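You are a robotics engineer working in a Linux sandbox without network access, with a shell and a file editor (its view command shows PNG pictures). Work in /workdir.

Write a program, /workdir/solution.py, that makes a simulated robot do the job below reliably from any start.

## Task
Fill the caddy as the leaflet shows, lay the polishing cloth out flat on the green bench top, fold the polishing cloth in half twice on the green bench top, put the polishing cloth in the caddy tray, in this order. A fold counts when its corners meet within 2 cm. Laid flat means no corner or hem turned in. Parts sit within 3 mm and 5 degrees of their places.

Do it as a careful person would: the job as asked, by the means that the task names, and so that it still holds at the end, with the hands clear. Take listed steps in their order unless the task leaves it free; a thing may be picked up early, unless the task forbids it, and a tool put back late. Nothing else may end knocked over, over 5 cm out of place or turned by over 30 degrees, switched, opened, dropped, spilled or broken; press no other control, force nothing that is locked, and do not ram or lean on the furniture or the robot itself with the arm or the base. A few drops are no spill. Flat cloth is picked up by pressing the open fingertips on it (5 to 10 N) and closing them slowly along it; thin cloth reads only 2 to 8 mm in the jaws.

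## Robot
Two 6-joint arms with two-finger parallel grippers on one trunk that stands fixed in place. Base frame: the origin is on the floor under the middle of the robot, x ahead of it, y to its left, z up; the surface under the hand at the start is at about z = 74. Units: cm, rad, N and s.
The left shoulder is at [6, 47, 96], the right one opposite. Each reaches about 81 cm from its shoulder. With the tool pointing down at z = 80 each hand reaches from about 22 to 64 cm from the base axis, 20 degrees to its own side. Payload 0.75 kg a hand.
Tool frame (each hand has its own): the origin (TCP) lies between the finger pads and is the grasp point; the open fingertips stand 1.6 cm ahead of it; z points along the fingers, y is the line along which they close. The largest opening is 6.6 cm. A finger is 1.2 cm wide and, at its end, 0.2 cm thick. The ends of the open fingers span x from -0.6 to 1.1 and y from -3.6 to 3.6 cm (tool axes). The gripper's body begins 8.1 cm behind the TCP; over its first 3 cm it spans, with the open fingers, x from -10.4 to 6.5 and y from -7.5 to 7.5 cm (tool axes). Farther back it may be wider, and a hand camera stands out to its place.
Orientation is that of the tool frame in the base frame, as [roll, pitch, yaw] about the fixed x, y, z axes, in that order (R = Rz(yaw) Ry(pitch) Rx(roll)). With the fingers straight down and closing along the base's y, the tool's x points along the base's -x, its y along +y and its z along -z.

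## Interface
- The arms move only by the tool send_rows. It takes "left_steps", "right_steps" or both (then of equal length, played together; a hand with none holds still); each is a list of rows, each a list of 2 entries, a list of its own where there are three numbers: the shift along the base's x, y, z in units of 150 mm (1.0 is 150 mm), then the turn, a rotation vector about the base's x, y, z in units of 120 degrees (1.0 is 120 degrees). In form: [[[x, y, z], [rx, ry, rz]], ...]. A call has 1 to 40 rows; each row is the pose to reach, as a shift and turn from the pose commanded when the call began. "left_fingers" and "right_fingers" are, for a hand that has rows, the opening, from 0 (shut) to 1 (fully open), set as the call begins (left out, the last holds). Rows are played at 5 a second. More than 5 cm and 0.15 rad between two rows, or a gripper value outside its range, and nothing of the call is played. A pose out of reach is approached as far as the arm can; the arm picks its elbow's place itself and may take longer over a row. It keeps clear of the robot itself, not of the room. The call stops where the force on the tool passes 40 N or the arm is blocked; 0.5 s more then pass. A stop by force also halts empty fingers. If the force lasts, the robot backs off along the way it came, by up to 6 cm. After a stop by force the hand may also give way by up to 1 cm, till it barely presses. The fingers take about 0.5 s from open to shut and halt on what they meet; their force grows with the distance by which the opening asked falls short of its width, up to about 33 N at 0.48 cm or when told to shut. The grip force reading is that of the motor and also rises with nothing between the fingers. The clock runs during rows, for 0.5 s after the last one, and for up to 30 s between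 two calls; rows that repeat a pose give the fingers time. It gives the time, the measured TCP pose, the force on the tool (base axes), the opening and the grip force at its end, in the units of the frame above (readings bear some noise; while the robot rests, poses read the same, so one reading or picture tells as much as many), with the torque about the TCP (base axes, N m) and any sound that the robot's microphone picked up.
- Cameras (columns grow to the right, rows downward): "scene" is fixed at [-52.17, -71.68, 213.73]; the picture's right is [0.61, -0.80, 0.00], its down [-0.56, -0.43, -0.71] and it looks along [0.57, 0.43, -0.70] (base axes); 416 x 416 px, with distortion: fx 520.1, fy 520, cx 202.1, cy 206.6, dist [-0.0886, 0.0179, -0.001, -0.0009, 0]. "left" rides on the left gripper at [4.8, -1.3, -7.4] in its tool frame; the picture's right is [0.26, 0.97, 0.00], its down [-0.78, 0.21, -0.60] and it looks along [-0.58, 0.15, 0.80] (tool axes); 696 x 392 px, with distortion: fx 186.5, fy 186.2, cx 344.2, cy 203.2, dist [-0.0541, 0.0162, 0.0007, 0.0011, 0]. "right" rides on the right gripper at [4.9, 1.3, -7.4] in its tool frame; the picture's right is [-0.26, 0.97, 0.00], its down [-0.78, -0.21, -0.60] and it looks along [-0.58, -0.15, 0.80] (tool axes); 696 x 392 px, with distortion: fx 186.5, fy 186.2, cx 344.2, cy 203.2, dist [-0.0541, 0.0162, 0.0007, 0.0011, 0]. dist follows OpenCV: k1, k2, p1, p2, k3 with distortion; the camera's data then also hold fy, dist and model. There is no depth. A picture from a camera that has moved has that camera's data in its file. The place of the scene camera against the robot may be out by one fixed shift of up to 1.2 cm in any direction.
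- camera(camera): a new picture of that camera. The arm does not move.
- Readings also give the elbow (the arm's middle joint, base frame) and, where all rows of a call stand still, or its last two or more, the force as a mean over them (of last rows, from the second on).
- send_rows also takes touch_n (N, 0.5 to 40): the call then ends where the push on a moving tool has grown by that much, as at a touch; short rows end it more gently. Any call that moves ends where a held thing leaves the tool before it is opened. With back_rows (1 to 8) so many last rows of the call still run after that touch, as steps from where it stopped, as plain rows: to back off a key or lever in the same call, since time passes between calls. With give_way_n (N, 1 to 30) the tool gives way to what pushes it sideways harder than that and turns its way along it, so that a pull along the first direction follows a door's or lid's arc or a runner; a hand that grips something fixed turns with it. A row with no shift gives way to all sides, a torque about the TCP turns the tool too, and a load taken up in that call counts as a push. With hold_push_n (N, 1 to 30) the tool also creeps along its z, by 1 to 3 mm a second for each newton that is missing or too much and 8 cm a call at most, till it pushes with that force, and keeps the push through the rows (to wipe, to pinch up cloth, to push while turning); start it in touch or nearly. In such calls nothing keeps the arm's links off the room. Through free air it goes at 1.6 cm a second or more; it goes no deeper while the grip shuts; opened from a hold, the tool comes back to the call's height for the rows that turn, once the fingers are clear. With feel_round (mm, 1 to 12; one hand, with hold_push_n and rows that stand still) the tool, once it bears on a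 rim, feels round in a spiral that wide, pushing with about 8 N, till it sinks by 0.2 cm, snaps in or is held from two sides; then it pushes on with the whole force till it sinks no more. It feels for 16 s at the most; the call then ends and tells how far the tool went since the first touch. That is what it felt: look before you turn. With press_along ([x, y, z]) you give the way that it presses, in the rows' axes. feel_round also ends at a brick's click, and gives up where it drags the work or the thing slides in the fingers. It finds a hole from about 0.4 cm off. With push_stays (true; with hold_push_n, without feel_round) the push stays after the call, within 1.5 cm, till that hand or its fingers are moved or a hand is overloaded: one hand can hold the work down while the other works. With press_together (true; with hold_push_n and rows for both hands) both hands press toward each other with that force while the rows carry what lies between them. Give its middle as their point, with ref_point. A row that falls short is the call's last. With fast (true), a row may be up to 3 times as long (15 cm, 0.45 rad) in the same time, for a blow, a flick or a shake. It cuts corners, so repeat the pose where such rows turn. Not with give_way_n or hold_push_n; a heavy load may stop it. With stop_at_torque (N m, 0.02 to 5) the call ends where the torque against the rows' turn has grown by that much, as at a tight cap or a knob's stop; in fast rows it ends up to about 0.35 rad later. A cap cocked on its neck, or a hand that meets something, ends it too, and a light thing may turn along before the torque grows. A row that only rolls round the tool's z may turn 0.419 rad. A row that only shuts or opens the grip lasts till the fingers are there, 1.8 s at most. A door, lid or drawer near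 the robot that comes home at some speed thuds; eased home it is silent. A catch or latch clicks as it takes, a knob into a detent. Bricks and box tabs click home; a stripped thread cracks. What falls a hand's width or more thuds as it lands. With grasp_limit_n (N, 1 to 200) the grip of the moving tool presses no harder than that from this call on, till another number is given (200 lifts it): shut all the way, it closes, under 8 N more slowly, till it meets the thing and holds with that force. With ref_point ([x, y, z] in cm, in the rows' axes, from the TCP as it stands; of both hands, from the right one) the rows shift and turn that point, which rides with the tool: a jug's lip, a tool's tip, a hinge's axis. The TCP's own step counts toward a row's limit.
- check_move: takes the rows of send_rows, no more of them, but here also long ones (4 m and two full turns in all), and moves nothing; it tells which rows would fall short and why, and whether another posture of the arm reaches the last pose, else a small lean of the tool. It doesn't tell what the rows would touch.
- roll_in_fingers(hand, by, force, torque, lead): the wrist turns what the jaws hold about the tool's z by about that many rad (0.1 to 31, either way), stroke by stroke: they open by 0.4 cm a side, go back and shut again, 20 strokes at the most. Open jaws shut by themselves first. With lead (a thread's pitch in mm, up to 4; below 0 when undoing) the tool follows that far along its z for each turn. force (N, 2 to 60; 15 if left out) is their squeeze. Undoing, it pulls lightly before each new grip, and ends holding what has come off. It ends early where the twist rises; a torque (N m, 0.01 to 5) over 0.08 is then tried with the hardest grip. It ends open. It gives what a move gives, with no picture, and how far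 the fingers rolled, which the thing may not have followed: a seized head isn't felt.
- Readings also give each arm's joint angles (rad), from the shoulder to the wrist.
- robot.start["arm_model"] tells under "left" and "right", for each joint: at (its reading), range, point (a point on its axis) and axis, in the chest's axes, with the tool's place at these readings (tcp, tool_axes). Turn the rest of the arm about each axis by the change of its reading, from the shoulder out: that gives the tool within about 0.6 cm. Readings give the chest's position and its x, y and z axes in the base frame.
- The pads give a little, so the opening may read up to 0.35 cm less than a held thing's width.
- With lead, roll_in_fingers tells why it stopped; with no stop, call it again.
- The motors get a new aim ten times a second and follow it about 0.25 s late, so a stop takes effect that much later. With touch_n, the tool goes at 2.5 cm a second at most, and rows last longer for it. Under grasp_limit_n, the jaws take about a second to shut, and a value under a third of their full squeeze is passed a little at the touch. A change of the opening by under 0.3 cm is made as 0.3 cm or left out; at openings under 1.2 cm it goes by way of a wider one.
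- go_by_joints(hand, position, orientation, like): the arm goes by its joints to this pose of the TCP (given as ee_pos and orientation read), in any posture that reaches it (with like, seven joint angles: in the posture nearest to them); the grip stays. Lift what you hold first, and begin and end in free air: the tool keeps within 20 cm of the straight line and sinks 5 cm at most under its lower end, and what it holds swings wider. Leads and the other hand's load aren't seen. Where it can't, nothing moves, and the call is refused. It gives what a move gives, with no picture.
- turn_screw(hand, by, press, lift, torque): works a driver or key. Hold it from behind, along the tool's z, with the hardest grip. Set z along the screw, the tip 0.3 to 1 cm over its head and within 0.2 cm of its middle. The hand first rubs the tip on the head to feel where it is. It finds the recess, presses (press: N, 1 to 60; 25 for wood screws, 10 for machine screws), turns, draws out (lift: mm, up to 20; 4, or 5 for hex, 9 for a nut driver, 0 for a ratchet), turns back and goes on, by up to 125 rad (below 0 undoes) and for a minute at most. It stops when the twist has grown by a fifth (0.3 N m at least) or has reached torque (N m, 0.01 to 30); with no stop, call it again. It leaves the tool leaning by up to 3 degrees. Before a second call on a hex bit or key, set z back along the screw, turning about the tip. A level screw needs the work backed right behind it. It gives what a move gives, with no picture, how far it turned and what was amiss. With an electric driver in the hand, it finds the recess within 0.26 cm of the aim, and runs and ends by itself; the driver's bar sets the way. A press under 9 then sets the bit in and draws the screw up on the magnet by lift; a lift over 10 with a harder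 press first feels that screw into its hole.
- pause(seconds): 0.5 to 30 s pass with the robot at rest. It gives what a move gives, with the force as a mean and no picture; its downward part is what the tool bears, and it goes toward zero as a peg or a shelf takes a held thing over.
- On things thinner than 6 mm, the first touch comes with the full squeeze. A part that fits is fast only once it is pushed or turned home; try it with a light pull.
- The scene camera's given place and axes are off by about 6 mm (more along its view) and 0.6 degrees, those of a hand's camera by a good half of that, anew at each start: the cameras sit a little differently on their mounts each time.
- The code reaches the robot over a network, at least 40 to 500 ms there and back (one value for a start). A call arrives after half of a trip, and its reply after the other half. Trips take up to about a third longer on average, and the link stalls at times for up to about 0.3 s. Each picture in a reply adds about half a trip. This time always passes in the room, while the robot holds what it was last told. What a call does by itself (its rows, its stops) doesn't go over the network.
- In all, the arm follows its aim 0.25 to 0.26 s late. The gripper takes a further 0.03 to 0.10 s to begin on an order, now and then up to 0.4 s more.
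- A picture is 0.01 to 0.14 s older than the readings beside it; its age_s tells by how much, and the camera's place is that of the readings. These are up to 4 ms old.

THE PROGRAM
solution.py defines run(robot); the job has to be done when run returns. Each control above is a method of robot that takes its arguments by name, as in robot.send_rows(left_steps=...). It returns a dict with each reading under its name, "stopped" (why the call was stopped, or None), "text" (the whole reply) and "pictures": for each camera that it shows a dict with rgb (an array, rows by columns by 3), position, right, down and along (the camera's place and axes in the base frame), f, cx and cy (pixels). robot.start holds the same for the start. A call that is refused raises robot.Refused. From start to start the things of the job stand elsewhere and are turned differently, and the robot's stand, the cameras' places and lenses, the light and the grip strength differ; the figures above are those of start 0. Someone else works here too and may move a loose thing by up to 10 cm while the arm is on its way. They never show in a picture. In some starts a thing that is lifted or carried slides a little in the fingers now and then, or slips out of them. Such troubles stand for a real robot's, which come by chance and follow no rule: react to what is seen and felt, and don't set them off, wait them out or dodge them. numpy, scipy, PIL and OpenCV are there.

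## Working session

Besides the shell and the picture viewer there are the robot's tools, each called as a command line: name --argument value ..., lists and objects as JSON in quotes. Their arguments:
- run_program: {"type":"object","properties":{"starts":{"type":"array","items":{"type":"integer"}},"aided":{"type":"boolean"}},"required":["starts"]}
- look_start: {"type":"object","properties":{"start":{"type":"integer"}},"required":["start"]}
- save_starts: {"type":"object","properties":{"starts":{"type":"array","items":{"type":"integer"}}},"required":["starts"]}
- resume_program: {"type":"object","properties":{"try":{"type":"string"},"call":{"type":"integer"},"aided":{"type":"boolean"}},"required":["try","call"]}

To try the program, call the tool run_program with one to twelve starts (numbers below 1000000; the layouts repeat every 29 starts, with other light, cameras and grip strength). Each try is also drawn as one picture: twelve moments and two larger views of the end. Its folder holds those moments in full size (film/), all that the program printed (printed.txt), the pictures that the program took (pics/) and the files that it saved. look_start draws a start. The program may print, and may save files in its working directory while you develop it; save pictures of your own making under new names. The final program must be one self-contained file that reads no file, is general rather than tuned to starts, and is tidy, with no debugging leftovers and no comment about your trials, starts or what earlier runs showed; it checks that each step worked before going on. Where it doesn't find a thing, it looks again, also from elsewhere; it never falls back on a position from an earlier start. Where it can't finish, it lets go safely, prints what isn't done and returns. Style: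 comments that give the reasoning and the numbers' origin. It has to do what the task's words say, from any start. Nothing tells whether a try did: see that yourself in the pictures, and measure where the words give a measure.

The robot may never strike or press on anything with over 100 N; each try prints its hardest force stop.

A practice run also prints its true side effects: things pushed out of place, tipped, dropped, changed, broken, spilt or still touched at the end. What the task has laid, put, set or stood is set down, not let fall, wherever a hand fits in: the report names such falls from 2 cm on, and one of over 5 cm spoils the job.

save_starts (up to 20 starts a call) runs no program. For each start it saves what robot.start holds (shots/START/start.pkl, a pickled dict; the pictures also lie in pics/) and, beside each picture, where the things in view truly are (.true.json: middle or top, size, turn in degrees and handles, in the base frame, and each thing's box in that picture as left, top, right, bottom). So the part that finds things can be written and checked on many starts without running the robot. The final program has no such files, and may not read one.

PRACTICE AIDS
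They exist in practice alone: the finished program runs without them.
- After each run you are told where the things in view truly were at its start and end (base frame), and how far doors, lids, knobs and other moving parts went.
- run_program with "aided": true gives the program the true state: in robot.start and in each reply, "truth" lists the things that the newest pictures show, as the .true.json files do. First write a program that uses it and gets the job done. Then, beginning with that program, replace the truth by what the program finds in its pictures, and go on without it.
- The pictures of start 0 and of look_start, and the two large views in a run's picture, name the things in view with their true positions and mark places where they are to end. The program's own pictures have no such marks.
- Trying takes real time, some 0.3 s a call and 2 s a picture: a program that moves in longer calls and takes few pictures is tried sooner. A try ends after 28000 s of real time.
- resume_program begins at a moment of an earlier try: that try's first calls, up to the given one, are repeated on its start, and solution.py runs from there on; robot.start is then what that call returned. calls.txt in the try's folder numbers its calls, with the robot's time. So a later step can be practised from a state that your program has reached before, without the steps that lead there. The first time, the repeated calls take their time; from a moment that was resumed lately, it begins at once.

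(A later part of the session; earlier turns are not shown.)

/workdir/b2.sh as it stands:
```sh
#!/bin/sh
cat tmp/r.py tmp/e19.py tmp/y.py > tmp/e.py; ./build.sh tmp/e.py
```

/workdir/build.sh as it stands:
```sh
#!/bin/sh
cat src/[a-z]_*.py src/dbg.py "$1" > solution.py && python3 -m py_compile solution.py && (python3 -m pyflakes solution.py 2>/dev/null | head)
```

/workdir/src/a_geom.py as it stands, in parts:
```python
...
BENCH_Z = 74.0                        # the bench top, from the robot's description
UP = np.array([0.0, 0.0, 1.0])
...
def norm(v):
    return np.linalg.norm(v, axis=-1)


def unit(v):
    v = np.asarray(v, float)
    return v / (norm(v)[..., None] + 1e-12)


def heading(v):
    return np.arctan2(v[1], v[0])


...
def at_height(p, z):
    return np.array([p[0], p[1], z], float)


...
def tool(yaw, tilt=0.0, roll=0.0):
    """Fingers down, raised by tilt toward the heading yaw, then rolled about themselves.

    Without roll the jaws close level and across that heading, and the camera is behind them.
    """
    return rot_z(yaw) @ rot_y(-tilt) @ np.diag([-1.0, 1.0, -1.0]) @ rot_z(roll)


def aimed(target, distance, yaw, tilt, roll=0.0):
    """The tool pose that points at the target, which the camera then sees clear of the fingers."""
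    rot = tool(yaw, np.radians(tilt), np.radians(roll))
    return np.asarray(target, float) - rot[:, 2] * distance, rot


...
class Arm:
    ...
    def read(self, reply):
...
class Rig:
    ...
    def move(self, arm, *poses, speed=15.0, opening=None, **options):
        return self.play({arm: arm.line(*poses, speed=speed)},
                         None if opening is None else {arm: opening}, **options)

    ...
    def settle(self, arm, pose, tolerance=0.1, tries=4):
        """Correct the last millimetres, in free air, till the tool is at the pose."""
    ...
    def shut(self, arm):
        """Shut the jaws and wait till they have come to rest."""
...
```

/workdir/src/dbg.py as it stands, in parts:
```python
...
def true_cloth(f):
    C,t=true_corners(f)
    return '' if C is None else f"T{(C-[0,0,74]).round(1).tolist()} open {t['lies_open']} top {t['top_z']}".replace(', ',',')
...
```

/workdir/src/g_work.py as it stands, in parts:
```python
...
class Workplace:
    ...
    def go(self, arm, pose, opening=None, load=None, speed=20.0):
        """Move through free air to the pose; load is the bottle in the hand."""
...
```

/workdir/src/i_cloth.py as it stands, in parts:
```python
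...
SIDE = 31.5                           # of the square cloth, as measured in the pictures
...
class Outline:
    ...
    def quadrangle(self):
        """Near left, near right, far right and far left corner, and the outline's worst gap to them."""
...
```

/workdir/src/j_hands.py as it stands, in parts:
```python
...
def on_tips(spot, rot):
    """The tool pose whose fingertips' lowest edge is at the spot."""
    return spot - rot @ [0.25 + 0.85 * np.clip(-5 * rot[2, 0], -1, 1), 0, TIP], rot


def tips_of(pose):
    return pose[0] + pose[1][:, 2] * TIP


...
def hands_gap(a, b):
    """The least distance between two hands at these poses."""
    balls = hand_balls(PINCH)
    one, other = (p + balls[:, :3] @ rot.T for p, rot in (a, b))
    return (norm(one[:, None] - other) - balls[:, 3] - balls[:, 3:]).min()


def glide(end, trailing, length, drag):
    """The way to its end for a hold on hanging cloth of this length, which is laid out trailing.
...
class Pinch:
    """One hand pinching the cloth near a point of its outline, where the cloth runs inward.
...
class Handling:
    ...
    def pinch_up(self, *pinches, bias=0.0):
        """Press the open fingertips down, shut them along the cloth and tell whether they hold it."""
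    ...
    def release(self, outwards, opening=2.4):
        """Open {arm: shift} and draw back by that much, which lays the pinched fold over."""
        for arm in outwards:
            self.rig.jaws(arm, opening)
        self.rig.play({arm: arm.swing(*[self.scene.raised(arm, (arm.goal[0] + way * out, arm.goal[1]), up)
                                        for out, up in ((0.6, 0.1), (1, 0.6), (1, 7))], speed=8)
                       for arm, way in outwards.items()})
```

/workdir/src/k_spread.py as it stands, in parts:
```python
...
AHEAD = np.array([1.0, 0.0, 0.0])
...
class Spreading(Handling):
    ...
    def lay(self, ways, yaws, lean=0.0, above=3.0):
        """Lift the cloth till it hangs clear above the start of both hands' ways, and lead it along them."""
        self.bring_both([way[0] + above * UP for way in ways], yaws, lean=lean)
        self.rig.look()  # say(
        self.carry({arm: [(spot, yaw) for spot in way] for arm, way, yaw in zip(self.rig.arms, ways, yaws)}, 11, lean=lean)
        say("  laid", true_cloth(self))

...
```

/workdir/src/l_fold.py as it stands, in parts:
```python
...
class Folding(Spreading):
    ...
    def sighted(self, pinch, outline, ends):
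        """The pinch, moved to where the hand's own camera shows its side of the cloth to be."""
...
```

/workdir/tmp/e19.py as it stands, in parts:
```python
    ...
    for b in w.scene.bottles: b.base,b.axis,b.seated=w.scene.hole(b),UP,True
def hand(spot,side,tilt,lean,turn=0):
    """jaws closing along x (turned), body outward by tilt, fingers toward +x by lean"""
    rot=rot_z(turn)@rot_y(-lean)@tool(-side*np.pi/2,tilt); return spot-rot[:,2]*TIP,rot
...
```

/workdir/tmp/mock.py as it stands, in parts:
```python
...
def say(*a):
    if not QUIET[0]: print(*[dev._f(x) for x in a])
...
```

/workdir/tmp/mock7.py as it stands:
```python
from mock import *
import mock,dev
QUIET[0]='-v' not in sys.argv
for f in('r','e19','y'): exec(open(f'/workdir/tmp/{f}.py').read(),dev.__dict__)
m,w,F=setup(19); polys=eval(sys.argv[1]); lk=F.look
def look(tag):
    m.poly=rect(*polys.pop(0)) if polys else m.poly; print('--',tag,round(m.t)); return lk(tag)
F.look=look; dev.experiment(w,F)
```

```bash
cd /workdir; python3 - <<'E'
s=open('tmp/e19.py').read()
i=s.index('def hand(')
s=s[:i]+'''def hand(spot,side,tilt,turn=0):
    """jaws closing along x (turned), body outward by tilt, camera inward"""
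    return on_tips(spot,tool(turn+side*np.pi/2,-tilt))
def ridge(F,O,V):
    R,L=F.right,F.left; C=O.quadrangle()[0]; hem,sp=(C[0]+C[3])/2,(C[1]+C[2])/2; line=unit(C[2:].sum(0)-C[:2].sum(0)); inw=np.cross(UP,line); turn=heading(line)
    p=F.sighted(Pinch(R,sp,inw,sp+inw*V['inset'],heading(-inw),V['w'],lean=V['tr']),O,C[[1,2]])
    F.pinch_up(p); F.rig.look(R)
    W=(hem-sp)@inw; hem=p.tip+inw*W; h=V['h']; l=W-V['inset']-.8; top=p.spot+inw*(.8+l-np.sqrt(l*l-h*h)+V.get('slack',0))+UP*h
    F.rig.move(R,hand(top,-1,V['tr2'],turn),speed=7,hold=2); say('raised',R.width,true_cloth(F)); F.rig.look(R)
    if V.get('pics'):
        for tg,d,y,t in((hem+UP*1,19,heading(-inw),55),(hem-inw*5+UP*2,20,-.6,50)):
            F.work.go(L,aimed(tg,d,y,t),opening=6.6); F.rig.look(L)
    at=at_height(hem-inw*V['in'],BENCH_Z+V['z'])
    F.work.go(L,hand(at+UP*5+inw*2,1,V['tl'],turn),opening=V['w2']); F.rig.look(L)
    F.rig.move(L,hand(at,1,V['tl'],turn),speed=7,hold=1); F.rig.settle(L,hand(at,1,V['tl'],turn),.15,2); F.rig.look(L); F.rig.shut(L); say('left',L.width,true_cloth(F)); F.rig.look(L)
    span=norm(tips_of(R.pose)-tips_of(L.pose)); say('span',span,hands_gap(L.pose,R.pose))
    length=SIDE/2-V['w']/2; y=min(F.edge-1,.5)-V['in']
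    ends=[np.array([V['x'],y-d,BENCH_Z]) for d in(0,span)]
    F.lay([glide(e,AHEAD,length,V['drag'])+[e+1.0*UP] for e in ends],(np.pi/2,-np.pi/2),V['lean']); F.rig.look(L); say('gap',hands_gap(L.pose,R.pose))
    F.release({a:-2.5*AHEAD for a in F.rig.arms},2.4); F.near=ends[0]+[6,-4,0]
RIDGE={'inset':.7,'w':4.5,'tr':.3,'tr2':.15,'tl':.42,'h':8,'in':3.2,'z':.4,'w2':5.5,'x':32,'drag':4,'lean':.35,'pics':1}
'''
open('tmp/e19.py','w').write(s)
E
./b2.sh; cd tmp; python3 mock7.py "[(28.6,60,3.6,-27.8),(26.3,57.8,.8,-14.6),(29,45,0,-15.5)]" -v 2>&1 | tail -60; cat mock.py
```

```text
-- flat 4
LOOK flat 8 15.9 3 1.01 [31.45, 31.41, 31.47, 31.52] 0.3 T[[28.6,3.6,0.1],[28.6,-27.8,0.1],[60.0,-27.8,0.1],[60.0,3.6,0.1]] open 1 top 74
  sighted right 10 [0.0, 0.0] [-0.2, 0.0] 0.0 [0.9800000190734863, 0.9700000286102295] [44.31, -26.4, 74.2] 0.0
  sighted left 12 [0.0, 0.0] [-0.2, 0.0] 0.2 [0.9700000286102295, 0.9300000071525574] [44.3, 2.27, 74.2] 8.02
   level [0.0, 0.0]
   level [0.0, 0.0]
  pressed [[[-0.0, 0.0, -0.15], np.int64(9)], [[0.0, 0.0, -0.15], np.int64(9)]]
  shut [[[-0.0, 0.0, -0.15], 0.2, 20], [[0.0, -0.0, -0.15], 0.2, 20]]
  up [0.2, 0.2] 35.4 T[[28.6,3.6,0.1],[28.6,-27.8,0.1],[60.0,-27.8,0.1],[60.0,3.6,0.1]] open 1 top 74
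  hang 41.7 [0.0, 0.0] 28.47 T[[28.6,3.6,0.1],[28.6,-27.8,0.1],[60.0,-27.8,0.1],[60.0,3.6,0.1]] open 1 top 74
  laid T[[28.6,3.6,0.1],[28.6,-27.8,0.1],[60.0,-27.8,0.1],[60.0,3.6,0.1]] open 1 top 74
-- fold1 51
LOOK fold1 28 62.2 2 0.5 [31.65, 15.56, 31.58, 15.39] 0.35 T[[26.3,0.8,0.1],[26.3,-14.6,0.1],[57.8,-14.6,0.1],[57.8,0.8,0.1]] open 1 top 74
  sighted right 30 [0.0, 0.0] [-0.2, 0.0] 0.0 [0.9599999785423279, 0.949999988079071] [42.08, -13.93, 74.2] 17.19
   level [-0.0]
   level [0.0]
  pressed [[[0.0, 0.0, -0.15], np.int64(9)]]
  shut [[[0.0, 0.0, -0.15], 0.2, 20]]
  up [0.2] 76.4 T[[26.3,0.8,0.1],[26.3,-14.6,0.1],[57.8,-14.6,0.1],[57.8,0.8,0.1]] open 1 top 74
raised 0.2 T[[26.3,0.8,0.1],[26.3,-14.6,0.1],[57.8,-14.6,0.1],[57.8,0.8,0.1]] open 1 top 74
  MOCK hands 0.5 [39.35  4.09 81.71]
  MOCK hands 1.3 [42.04 -0.47 80.55]
  MOCK hands 1.8 [42.03 -2.25 76.11]
  MOCK hands 1.8 [42.03 -2.25 76.11]
left 0.2 T[[26.3,0.8,0.1],[26.3,-14.6,0.1],[57.8,-14.6,0.1],[57.8,0.8,0.1]] open 1 top 74
span 10.57 1.85
  MOCK hands 0.7 [ 44.68 -11.96  90.96]
  hang 104.6 [90.0, -90.0] 10.57 T[[26.3,0.8,0.1],[26.3,-14.6,0.1],[57.8,-14.6,0.1],[57.8,0.8,0.1]] open 1 top 74
  MOCK hands 0.8 [ 44.87 -13.49  87.6 ]
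  laid T[[26.3,0.8,0.1],[26.3,-14.6,0.1],[57.8,-14.6,0.1],[57.8,0.8,0.1]] open 1 top 74
gap 1.89
  MOCK hands 1.9 [31.75 -2.21 76.5 ]
  MOCK hands 1.9 [ 31.67 -13.7   76.5 ]
  MOCK hands 1.7 [ 29.28 -13.6   80.73]
-- fold2 114
LOOK fold2 59 124.6 1 0.26 [16.14, 15.64, 16.04, 15.67] 0.25 T[[29.0,0.0,0.1],[29.0,-15.5,0.1],[45.0,-15.5,0.1],[45.0,0.0,0.1]] open 1 top 74
import sys; sys.path.insert(0,'/workdir/tmp')
from dev import *
import warnings; warnings.simplefilter('ignore')
os.makedirs('/tmp/mock',exist_ok=True); os.chdir('/tmp/mock')
import dev
exec(open('/workdir/src/dbg.py').read(),dev.__dict__)
from dev import *
QUIET=[False]
def say(*a):
    if not QUIET[0]: print(*[dev._f(x) for x in a])
dev.say=say
class Mock:
    Refused=RuntimeError
    def __init__(s):
        s.start=START0; s.arms={n:Arm(n,START0) for n in('left','right')}; s.t=0; s.poly=None; s.minq4=9; s.on=None; s.w={'left':6.6,'right':6.6}; s.scene=None; s.gap=99
    def reply(s):
        r=dict(stopped=None,text='',time_s=s.t,truth=[dict(name='care caddy',centre=[44.3,s.scene.caddy[1],75],yaw=-90),dict(name='polishing',own_corners=s.poly[:4].tolist(),lies_open=1,top_z=74)] if s.poly is not None else [])
        for n,a in s.arms.items():
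            p,R=a.pose; r.update({n+'_ee_pos':p,n+'_orientation':Rotation.from_matrix(R).as_euler('xyz'),n+'_joint angles':np.insert(a.q,2,0),n+'_gripper_width':s.w[n],n+'_grip_force':20,n+'_force':[0,0,9]})
        return r
    def send_rows(s,**k):
        base={}; msgs={}
        for n,a in s.arms.items():
            if n+'_fingers' in k: s.w[n]=k[n+'_fingers']*6.6 or (.2 if a.pose[0][2]<79 or s.w[n]==.2 else 0)
            if n+'_steps' in k: base[n]=a.pose; rows=len(k[n+'_steps']); assert rows<=40
        def warn(key,v,*a):
            if key not in msgs or v<msgs[key][0]: msgs[key]=(round(v,1),*a)
        for i in range(rows):
            for n,(p,R) in base.items():
                a=s.arms[n]; d,r=k[n+'_steps'][i]
                q=a.inverse((p+np.array(d)*15,rot_of(np.array(r)*D(120))@R),a.q)
                if q is None: warn('unreachable '+n,0,p+np.array(d)*15); continue
                if np.abs(q-a.q).max()>.45: warn('jump '+n,-np.abs(q-a.q).max(),a.q,q,a.pose[0])
                if (q<a.limits[:,0]+.03).any() or (q>a.limits[:,1]-.03).any(): warn('limit '+n,0,q)
                a.q=q
                if s.scene:
                    b=hand_balls(s.w[n]); g=s.scene.clearance([a.pose],b[b[:,2]<-3])[0]
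                    if g<1: warn('gap '+n,g,a.pose[0])
            b=hand_balls(3); A=[x.pose[0]+b[:,:3]@x.pose[1].T for x in s.arms.values()]; g=(norm(A[0][:,None]-A[1])-b[:,3]-b[:,3:]).min()
            if g<2: warn('hands',g,a.pose[0])
        for key,v in msgs.items(): print('  MOCK',key,*v)
        s.t+=rows/5+.7; return s.reply()
    def camera(s,camera):
        pic=dict(START0['pictures'][camera])
        if camera!='scene':
            a=s.arms[camera]; a.width=s.w[camera]; v=View(pic,a); im=np.zeros((392,696,3),np.uint8); im[:]=(130,150,125)
            u=v.project(np.linspace(s.poly,np.roll(s.poly,-1,0),30).transpose(1,0,2).reshape(-1,3),spread=30); u=u[u[:,0]>-9e3]
            if len(u): cv2.fillPoly(im,[(u*16).astype(np.int32)],(235,180,40),cv2.LINE_AA,4)
            pic['rgb']=im
        return dict(pictures={camera:pic})
def poly(*p): return np.c_[np.array(p,float),np.full(len(p),74.1)]
def rect(x0,x1,y0,y1): return poly((x0,y0),(x0,y1),(x1,y1),(x1,y0))
def setup(cy):
    m=Mock(); w=Workplace(Spy(m))
    for a in w.rig.arms: a.friction*=0
    w.scene=m.scene=Scene(w.rig.arms,np.array([44.3,cy,0])); w.scene.front=24.8; w.scene.leaflet=np.array([67,cy,0.])
    for b in w.scene.bottles: b.base,b.axis=w.scene.hole(b),UP
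    w.park(w.right); return m,w,Folding(w)
def hooked(m,F,name,after):
    f=getattr(F,name)
    def g(*a,**k):
        r=f(*a,**k); after(*a); return r
    setattr(F,name,g)
if __name__=='__main__':
  for cy in map(int,sys.argv[1:]):
    print('=====',cy); m,w,F=setup(cy); e=F.edge
    def apex(ways):
        if list(ways)==[F.right] and m.w['left']==.2: m.poly=poly((34,e-25),(50,e-38),(57,e-30),(48,e-2))
    hooked(m,F,'release',apex)
    for P in (poly((47,cy-42),(40,cy-49),(38,cy-58),(50,cy-63),(56,cy-53),(53,cy-48)), poly((32,e-4),(37,e-19),(60,e-32),(64,e-29),(61,e-15),(46,e+.5)),poly((36,e-8),(41,e-23),(60,e-32),(65,e-29),(64,e-19),(50,e-3.5)),poly((28,e),(28,e-31),(59,e-31),(59,e-6),(52,e))):
        m.poly=P; t=time.time(); O=F.look('x'); t1=time.time(); F.spread_more(O,0); print('cpu',t1-t,time.time()-t1)
    F.release=lambda *a:Handling.release(F,*a)
    m.poly=rect(27,58.5,e,e-31.5); O=F.look('f'); F.fold_once(O,O.quadrangle()[0])
    m.poly=rect(29.3,45,e,e-31.5); O=F.look('1'); C=O.quadrangle()[0]; F.fold_again(O,C,6); F.flip(O,C)
    for P in (rect(27.5,43.3,e,e-16),rect(29.3,45,e-2,e-18)):
        m.poly=P; O=F.look('2'); F.put_in_tray(O,O.quadrangle()[0]); print(m.t)
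```

```bash
cd /workdir; cat src/e_scene.py src/g_work.py
```

```text
# ---------------------------------------------------------------- what stands in the way

BOARD_HALF, BOARD_TOP = np.array([16.0, 5.0]), 1.2
LEAFLET_HALF, LEAFLET_HEIGHT, LEAFLET_DEPTH = 21.0, 26.5, 13.4      # an A3 sheet leaning back


def hand_balls(opening):
    """The hand as balls in tool axes: rows of x, y, z and radius."""
    balls = []
    for z in (TIP, 0.8, 0.0, -1.0, -2.2, -3.5, -5.0, -6.5):        # the fingers' wedges
        back = TIP - z
        xs = np.linspace(-0.6 - 0.195 * back, min(0.9 + 0.3 * back, 2.9), 3)
        balls += [(x, side * (opening / 2 + y), z, 0.0) for x in xs for side in (1, -1)
                  for y in (0.0, min(0.25 + 0.37 * back, 2.6))]
    # The body as the robot's description gives it, the camera's housing and the wrist.
    balls += [(x, y, -8.7, 1.0) for x in np.linspace(-9.8, 5.9, 9) for y in np.linspace(-6.9, 6.9, 8)]
    balls += [(x, y, -11.0, 1.0) for x in (-9.8, 5.9) for y in np.linspace(-6.9, 6.9, 8)]
    balls += [(5.8, y, -7.0, 1.2) for y in (-3.0, -1.0, 1.0, 3.0)]
    return np.array(balls + [(0, 0, z, 4.5) for z in (-13, -17, -21)])


class Scene:
    """Where the caddy, the board, the leaflet and the bottles are, and how to keep clear of them."""

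    def __init__(self, arms, caddy):
        self.arms, self.caddy = arms, caddy
        self.board = self.leaflet = self.front = None
        self.bottles = [Bottle(name, self) for name in BOTTLES]

    def find_furniture(self, views):
        """Find the bench's front edge, the board beside the caddy and the leaflet behind it."""
        xs, ys = np.arange(10, 95, 0.5), self.caddy[1] + np.arange(-45, 60, 0.5)

        def board(x, y):
            outside = np.maximum(np.abs(x) - BOARD_HALF[0], np.abs(y) - BOARD_HALF[1])
            return outside < 0, 2.0 * ((outside > 0.3) & (outside < 2))

        def leaflet(x, y):
            within = np.abs(y) < LEAFLET_HALF
            return (within & (x > 0.2) & (x < 1.8),
                    within & (x < -0.2) & (x > -1.8) | ~within & (np.abs(y) < 24) & (np.abs(x + 0.5) < 1.5))

        def paper(view):
            return ramp(view.sat, 0.3, 0.22) * ramp(view.val, 140, 170) * (1 - view.bench()), view.bench()

        votes = votes_from_above(views, lambda view: (wood(view), view.bench()), xs, ys, BENCH_Z + BOARD_TOP)
        votes[0][self.caddy_distance(grid(xs, ys, BENCH_Z)) < 0.5] = -1
        place, score = match_shape(votes, xs, ys, board, 20, np.radians(np.arange(-44, 45, 2)))
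        self.board = place if score > 0.8 else None
        votes = votes_from_above(views, paper, xs, ys, BENCH_Z)
        # The front edge is where the green begins.
        green = np.tanh(votes[1][xs < self.caddy[0]] / 2).mean(1)
        self.front = xs[np.cumsum(green + 0.2).argmin()] + 0.25
        place, score = match_shape([np.tanh(v / 2) for v in votes], xs, ys, leaflet, 25,
                                   np.radians(np.arange(-44, 45, 2)))
        self.leaflet = place if score > 0.25 else None

    def caddy_distance(self, points):
        origin, rot = caddy_pose(self.caddy)
        p = (points - origin) @ rot
        whole = box_distance(np.concatenate([np.abs(p[..., :2]) - CADDY_HALF, p[..., 2:] - CADDY_TOP], -1))
        inner = CADDY_HALF - CADDY_WALL
        in_tray = np.minimum.reduce([p[..., 0] + inner[0], BLOCK_X - p[..., 0], inner[1] - np.abs(p[..., 1])])
        over_tray = np.minimum(np.hypot(in_tray, np.maximum(p[..., 2] - CADDY_TOP, 0)), p[..., 2] - CADDY_FLOOR)
        return np.where(in_tray > 0, over_tray, whole)

    def hole(self, bottle):
        """Where the bottle's base belongs."""
        return in_caddy(self.caddy, (HOLE_X, HOLES[bottle.name][0], CADDY_FLOOR))

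    def move_caddy(self, place):
        self.caddy = place
        for bottle in self.bottles:
            if bottle.seated:
                bottle.base = self.hole(bottle)

    def known(self, but=None):
        return [b for b in self.bottles if b is not but and b.base is not None]

    def distance(self, points, skip=None, caddy=True):
        """From points to the nearest thing, with one bottle left out."""
        out = [points[..., 2] - BENCH_Z] + ([self.caddy_distance(points)] if caddy else [])
        for arm in self.arms:         # the robot's platform and the arms' feet, from the pictures
            p = points - arm.shoulder
            out += [box_distance(np.stack([p[..., 0] - 11.5, p[..., 2] + 12.5], -1)),
                    box_distance(np.stack([norm(p[..., :2]) - 8.5, p[..., 2] - 4.0], -1))]
        if self.board is not None:
            p = (points - at_height(self.board, BENCH_Z)) @ rot_z(self.board[2])
            out.append(box_distance(np.concatenate(
                [np.abs(p[..., :2]) - BOARD_HALF - 0.15, p[..., 2:] - BOARD_TOP], -1)))
        if self.leaflet is not None:
            x, y, z = np.moveaxis((points - at_height(self.leaflet, BENCH_Z)) @ rot_z(self.leaflet[2]), -1, 0)
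            front = (z * LEAFLET_DEPTH - x * LEAFLET_HEIGHT) / np.hypot(LEAFLET_DEPTH, LEAFLET_HEIGHT)
            out.append(box_distance(np.stack([front, np.abs(y) - LEAFLET_HALF - 0.5, z - LEAFLET_HEIGHT], -1)))
        out += [bottle.distance(points) for bottle in self.known(skip)]
        return np.minimum.reduce(out)

    def clearance(self, poses, balls, skip=None):
        """For each tool pose, the least gap between the balls that ride on it and the scene."""
        points = np.array([p + balls[:, :3] @ rot.T for p, rot in poses])
        return (self.distance(points, skip) - balls[:, 3]).min(1)

    def uncovered(self, view, but):
        """1 for the pixels that show neither the fingers nor a known bottle other than but."""
        mask = view.free.copy()
        for bottle in self.known(but):
            pixels = view.project(bottle.rims())
            if pixels.min() > -9e3:
                cv2.fillConvexPoly(mask, cv2.convexHull(pixels.astype(np.int32)), 0)
        return mask

    @staticmethod
    def raised(arm, pose, height):
        """The pose so much higher, and nearer as far as need be: higher up the arm reaches less far."""
        p = pose[0] + UP * height
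        for _ in range(15):
            if arm.reaches((p, pose[1])):
                break
            p = p - flat(arm.bearing(p))
        return p, pose[1]

    def route(self, arm, goal, balls, skip=None):
        """Poses that lead the arm to the goal clear of things: straight if so, else over them."""
        ends = min(self.clearance([arm.pose, goal], balls, skip).min(), 1.5)
        best = (-np.inf, [goal])
        for first, last in ((0, 0), (0, 4), (4, 0), (4, 4), (9, 4), (4, 9), (9, 9), (14, 9), (14, 14), (19, 19)):
            poses = [self.raised(arm, pose, height)
                     for pose, height in ((arm.pose, first), (goal, last)) if height] + [goal]
            try:
                path = np.array([arm.angles] + arm.swing(*poses, speed=8))
            except Trouble:
                continue
            gaps = self.clearance([arm.forward(q) for q in path], balls, skip)
            # Near the ends the gap can't be wider than it is there; on the way it should be 2 cm.
            way = np.array([arm.forward(q)[0] for q in path])
            away = np.minimum(norm(way - way[0]), norm(way - way[-1]))
            short = (gaps - np.minimum(2.0, ends - 0.25 + 0.3 * away)).min()
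            if short >= 0:
                return poses
            best = max(best, (short, poses), key=lambda b: b[0])
        return best[1]


# ---------------------------------------------------------------- getting to know the workplace

# Views as the point looked at (from the caddy's middle), the distance, the heading (degrees off
# the bearing from the shoulder), the tilt and the roll. Those of the caddy differ in every joint,
# so that the calibration can tell the joints' errors apart.
CADDY_VIEWS = {
    "left": [((4, 0), 26, 0, 10, 0), ((4, 0), 22, 0, 28, 60), ((8, 0), 17, 0, 20, -70),
             ((4, 0), 22, -69, 25, 0), ((4, 0), 22, 57, 25, 0)],
    "right": [((4, 0), 38, 0, 50, 0), ((4, 0), 34, -17, 48, 60), ((4, 0), 34, 11, 48, -60)]}
BOARD_VIEWS = [((16, 16), 24, 12, 18, 0), ((10, 22), 23, -63, 25, 0), ((-9, 22), 23, -78, 15, 0),
               ((-9, 22), 23, 90, 20, 0), ((8, 24), 23, 65, 25, 0)]
WIDER_VIEWS = [((14, 38), 24, 30, 22, 0), ((-4, 42), 24, 0, 15, 0), ((-4, 40), 24, -70, 22, 0),
               ((20, 4), 22, 20, 30, 0), ((14, -20), 28, 0, 42, 0), ((-6, -22), 26, 0, 35, 0),
               ((-12, 4), 22, 60, 15, 0)]
ABOVE_ALL = BENCH_Z + 17              # the TCP is clear of every bottle at this height


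class Workplace:
    """The rig, and what its cameras have found out about the arms and the bench."""

    def __init__(self, robot):
        self.rig = Rig(robot)
        self.left, self.right = self.rig.arms
        self.scene = None

    def go(self, arm, pose, opening=None, load=None, speed=20.0):
        """Move through free air to the pose; load is the bottle in the hand."""
        balls = hand_balls(max(arm.width, opening or 0))
        if load:
            balls = np.vstack([balls, load.balls()])
        for _ in range(3):
            poses = self.scene.route(arm, pose, balls, load) if self.scene else [pose]
            stopped = self.rig.swing(arm, *poses, opening=opening, speed=speed, hold=2)
            # A row that falls short ends its call, but the way can be taken up from there.
            if stopped != "out of reach":
                break
        if stopped and norm(arm.pose[0] - pose[0]) > 1.5:
            raise Trouble(f"the {arm.name} hand was stopped on its way: {stopped}")

    def park(self, arm):
        """Bring a hand up and to its own side, out of the other's way."""
        self.go(arm, (arm.shoulder + [30, 8 * arm.side, 4], tool(0.25 * arm.side)))

    def views(self, arm, table):
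        """The pictures from those of a table's views that the arm reaches, one at a time."""
        for (dx, dy), distance, turn, tilt, roll in table:
            target = at_height(self.scene.caddy[:2] + [dx, dy], BENCH_Z + 2)
            pose = aimed(target, distance, arm.bearing(target) + np.radians(turn), tilt, roll)
            if arm.reaches(pose):
                self.go(arm, pose, opening=0, speed=24)
                yield self.rig.look(arm)

    def find_caddy(self):
        """The caddy's rough place, from the first pictures and as many more as it takes."""
        pictures = self.rig.robot.start["pictures"]
        views = [View(pictures["scene"])] + [View(pictures[arm.name], arm) for arm in self.rig.arms]
        self.park(self.right)
        for y, enough in ((None, 0.75), (22, 0.55), (5, 0.5), (45, 0.3)):
            if y:
                self.go(self.left, aimed([45, y, BENCH_Z], 30, self.left.bearing([45, y, 0]), 12), opening=0)
                views.append(self.rig.look(self.left))
            place, score = match_caddy(views)
            if score > enough:
                return place
        raise Trouble("the caddy was not found")

    def get_acquainted(self):
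        """Find the caddy, calibrate both arms on it, then find the bottles."""
        self.scene = Scene(self.rig.arms, self.find_caddy())
        calibration = Calibration(self.rig.arms, self.scene.caddy)
        views = self.calibrate(self.left, calibration) + list(self.views(self.left, BOARD_VIEWS))
        self.park(self.left)
        self.calibrate(self.right, calibration)
        self.park(self.right)
        for view in views:
            view.refresh()
        self.find_bottles(views)

    def calibrate(self, arm, calibration):
        views, used = [], 0
        for view in self.views(arm, CADDY_VIEWS[arm.name] * 2):
            views.append(view)
            used += calibration.add(view)
            self.scene.caddy = calibration.place
            if used == len(CADDY_VIEWS[arm.name]):
                break
        if used < 2:
            raise Trouble(f"the {arm.name} camera didn't make out the caddy")
        return views

    def caddy_in(self, view, reaches, spread):
        """The caddy's origin and rotation as this view shows them, and how many edge points fit."""
        (p, axes), _, count = register(view, self.scene.caddy, reaches, spread, self.scene.known())
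        rot = view.pose[1] @ axes.T
        say("  count", count)
        return view.pose[0] - rot @ p, rot, count

    def look_again(self):
        """Find everything anew, after something has turned out not to be where it was."""
        scene = self.scene
        views = list(self.views(self.left, CADDY_VIEWS["left"][:1]))
        scene.caddy = match_caddy(views + [self.rig.look()])[0]
        views += self.views(self.left, CADDY_VIEWS["left"][1:])
        scene.caddy = match_caddy(views)[0]
        for bottle in scene.bottles:
            bottle.base = scene.hole(bottle) if bottle.seated else None
        poses = [self.caddy_in(view, (8, 5, 3, 2.5), (1.0, 0.03)) for view in views]
        places = [[*p[:2], heading(rot[:, 0])] for p, rot, count in poses if count >= 35]
        if not places:
            raise Trouble("the caddy was not found again")
        scene.caddy = np.median(places, axis=0)
        self.find_bottles(views + list(self.views(self.left, BOARD_VIEWS)))

    def find_bottles(self, views):
        """Find the bottles in the views, with more views and farther afield if one is missing."""
        scene = self.scene
        scene.find_furniture(views)
        for bottle in scene.bottles:
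            bottle.base, bottle.axis = scene.hole(bottle), UP
            bottle.seated = bottle.seated and bottle.sits_in_hole(views)
            bottle.base = bottle.base if bottle.seated else None
        for span, least in (((-16, 45), 0.5), ((-42, 60), 0.3)):
            # The white stick is the hardest to tell, so the others are ruled out first.
            missing = sorted((b for b in scene.bottles if b.base is None), key=lambda b: b.colour is None)
            if missing and least < 0.5:
                views = views + list(self.views(self.left, WIDER_VIEWS))
            for bottle in missing:
                if bottle.search(views, np.arange(20, 80, 0.9), scene.caddy[1] + np.arange(*span, 0.9)) < least:
                    bottle.base = None
                else:
                    bottle.straighten()
```

```bash
cd /workdir; python3 - <<'E'
s=open('tmp/e19.py').read()
s=s.replace("((hem+UP*1,19,heading(-inw),55),(hem-inw*5+UP*2,20,-.6,50))","((hem+UP*1,19,heading(-inw),55),(hem-inw*3+UP*2,23,-.85,58))")
s=s.replace("'tr':.3,'tr2':.15,'tl':.42","'tr':.35,'tr2':.35,'tl':.42").replace("'lean':.35","'lean':.5")
s=s.replace("    at=at_height(hem-inw*V['in'],BENCH_Z+V['z'])\n","    at=at_height(hem-inw*V['in'],BENCH_Z+V['z']); F.work.go(L,hand(at+UP*8+inw*9,1,V['tl'],turn),opening=V['w2'])\n")
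open('tmp/e19.py','w').write(s)
E
./b2.sh; cd tmp; python3 mock7.py "[(28.6,60,3.6,-27.8),(26.3,57.8,.8,-14.6),(29,45,0,-15.5)]" 2>&1 | tail -60
```

```text
-- flat 4
-- fold1 51
-- fold2 114
```

resume_program --try "026_start482" --call 117 --aided true

```text
start 482: the program ran to its end; ended at 458 s after 84 calls; force stops 0; side effects: polishing cloth is still touched; picture: runs/028_start482/film.png
truly, at the start (base frame, cm): lemon oil bottle middle [50.4, 42.7, 79.9], turned 168.0 degrees; paste wax jar middle [51.6, 35.4, 78.2], turned -148.0 degrees; nut lubricant stick middle [36.6, 48.6, 75.0], turned -3.0 degrees; lacquer gloss bottle middle [57.1, 50.9, 75.6], turned 176.0 degrees; string cleaner bottle middle [66.1, 36.6, 76.6], turned 118.0 degrees; polishing cloth middle [43.0, -33.9, 76.1], its own corners [[38.2, -29.5, 74.1], [34.2, -37.4, 74.4], [49.4, -34.6, 74.1], [48.4, -23.7, 74.1]], 21% lying open; green bench top top [64.8, -1.5, 74.0], turned 90.0 degrees; caddy tray top [40.3, 19.0, 74.6], turned -90.0 degrees; care caddy middle [44.3, 19.0, 75.6], turned -90.0 degrees; brown work board middle [45.9, 38.4, 74.6], turned -94.0 degrees; caddy leaflet middle [78.0, 25.5, 87.3], turned -92.0 degrees
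truly, at the end (base frame, cm): lemon oil bottle middle [50.4, 42.7, 79.9], turned 168.0 degrees; paste wax jar middle [51.6, 35.4, 78.2], turned -148.0 degrees; nut lubricant stick middle [36.6, 48.6, 75.0], turned -3.0 degrees; lacquer gloss bottle middle [57.1, 50.9, 75.6], turned 176.0 degrees; string cleaner bottle middle [66.1, 36.6, 76.6], turned 118.0 degrees; polishing cloth middle [29.1, -8.5, 100.5], its own corners [[28.2, -11.2, 90.5], [31.0, -12.2, 91.0], [32.6, -8.4, 89.9], [29.6, -7.0, 90.3]], 12% lying open; green bench top top [64.8, -1.5, 74.0], turned 90.0 degrees; brown work board middle [45.9, 38.4, 74.6], turned -94.0 degrees; care caddy middle [44.3, 19.0, 75.6], turned -90.0 degrees
```

```bash
cd /workdir; cat runs/028_start482/log.txt | cut -c1-220; ls runs/028_start482/pics | tail -30; cat tmp/last.py
```

```text
LOOK flat 9 297.2 3 1.0 [31.61, 31.35, 31.54, 31.01] 0.47 T[[60.4,-27.2,0.1],[59.8,3.6,0.3],[28.6,3.6,0.1],[28.8,-27.9,0.1]] open 0.98 top 75.0
  sighted right 11 [0.4, -0.4] [0.8, 0.0] -0.2 [0.9399999976158142, 0.949999988079071] [44.1, -26.44, 74.2] 0.0
  sighted left 13 [0.4, 0.0] [0.8, 0.0] -0.0 [0.9300000071525574, 0.949999988079071] [43.78, 1.93, 74.2] 4.01
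   level [-0.19, 0.37]
   level [-0.06, 0.19]
  pressed [[[-0.1, 0.05, 0.1], 9.4], [[0.12, 0.04, 0.16], 9.2]]
  shut [[[-0.09, -0.12, 0.09], 0.59, 2.5], [[0.17, 0.16, 0.16], 0.26, 20.2]]
  up [0.26, 0.26] 321.9 T[[58.8,-27.2,0.1],[58.2,3.9,0.3],[30.4,3.4,0.1],[31.0,-28.1,0.1]] open 0.9 top 76.8
  hang 328.1 [0.0, 0.0] 28.58 T[[58.0,3.7,2.2],[26.7,3.3,3.4],[26.5,3.0,3.6],[57.9,3.5,1.6]] open 0.1 top 93.1
  laid T[[57.7,1.3,0.8],[26.5,1.2,0.2],[26.2,-0.4,0.3],[57.8,1.0,0.6]] open 0.48 top 77.0
LOOK fold1 29 349.9 2 0.49 [31.85, 14.99, 31.23, 15.37] 0.45 T[[57.8,1.0,0.8],[26.7,1.6,0.2],[26.3,-0.0,0.3],[57.8,0.6,0.6]] open 0.5 top 75.5
  sighted right 31 [0.2, -0.6] [1.0, -0.6] -0.58 [0.8299999833106995, 0.9300000071525574] [41.51, -13.22, 74.2] 20.05
   level [-0.14]
   level [0.07]
  pressed [[[0.11, 0.19, 0.11], 10.4]]
  shut [[[0.22, 0.42, 0.09], 0.74, 2.9]]
  up [0.22] 372.3 T[[57.4,-0.5,0.8],[27.1,-0.2,0.3],[26.8,-1.0,0.4],[57.5,-0.6,0.6]] open 0.48 top 76.6
raised 0.22 T[[57.2,-2.1,0.7],[27.4,-1.5,0.3],[27.3,-2.3,0.3],[57.3,-2.1,0.6]] open 0.4 top 83.1
left 0.33 T[[52.7,-0.9,0.4],[31.4,-1.2,0.4],[29.6,-1.9,0.3],[53.4,-1.5,0.6]] open 0.3 top 84.0
span 10.35 2.66
  hang 419.2 [90.0, -90.0] 10.35 T[[50.3,-0.6,5.9],[50.1,-3.1,5.2],[49.8,-1.9,3.2],[50.7,-1.8,4.2]] open 0.1 top 94.3
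  laid T[[41.7,1.3,0.3],[41.8,-1.7,0.1],[43.3,0.4,0.1],[42.9,0.2,0.9]] open 0.19 top 79.6
gap 4.36
LOOK fold2 84 458.0 6 0.12 [6.39, 19.04, 11.06, 12.1] 50.0 T[[27.6,-10.2,16.6],[30.6,-11.4,16.9],[32.5,-7.8,15.9],[29.4,-6.3,16.3]] open 0.12 top 111.5
191_right.json
191_right.png
193_right.json
193_right.png
195_left.json
195_left.png
198_left.json
198_left.png
203_left.json
203_left.png
207_left.json
207_left.png
218_left.json
218_left.png
220_scene.json
220_scene.png
222_left.json
222_left.png
229_right.json
229_right.png
231_right.json
231_right.png
233_right.json
233_right.png
235_right.json
235_right.png
237_right.json
237_right.png
239_right.json
239_right.png
import sys,glob,cv2,numpy as np
# last.py run first cols scale [crop] : pictures of a run from the first-th own picture on (negative = from the end)
d='/workdir/runs/'+sys.argv[1]; F=sorted(glob.glob(d+'/pics/*.png')); F=eval(f'F[{sys.argv[2]}]'); c=int(sys.argv[3]); sc=float(sys.argv[4])
x0,y0,x1,y1=map(int,sys.argv[5].split(',')) if len(sys.argv)>5 else (0,0,696,392)
ims=[]
for f in F:
    im=cv2.imread(f); im=cv2.resize(im,(x1-x0,y1-y0)) if 'scene' in f else im[y0:y1,x0:x1]; im=cv2.resize(im,None,fx=sc,fy=sc,interpolation=cv2.INTER_CUBIC); cv2.putText(im,f.split('/')[-1][:-4],(3,14),0,.5,(255,255,255)); ims.append(im)
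ims+=[0*ims[0]]*(-len(ims)%c); cv2.imwrite('/workdir/tmp/v.png',np.vstack([np.hstack(ims[i:i+c]) for i in range(0,len(ims),c)]))
```

```bash
cd /workdir; python3 tmp/last.py 028_start482 "-15:-3" 3 1.25 150,20,560,330
```

```text
(no output)
```

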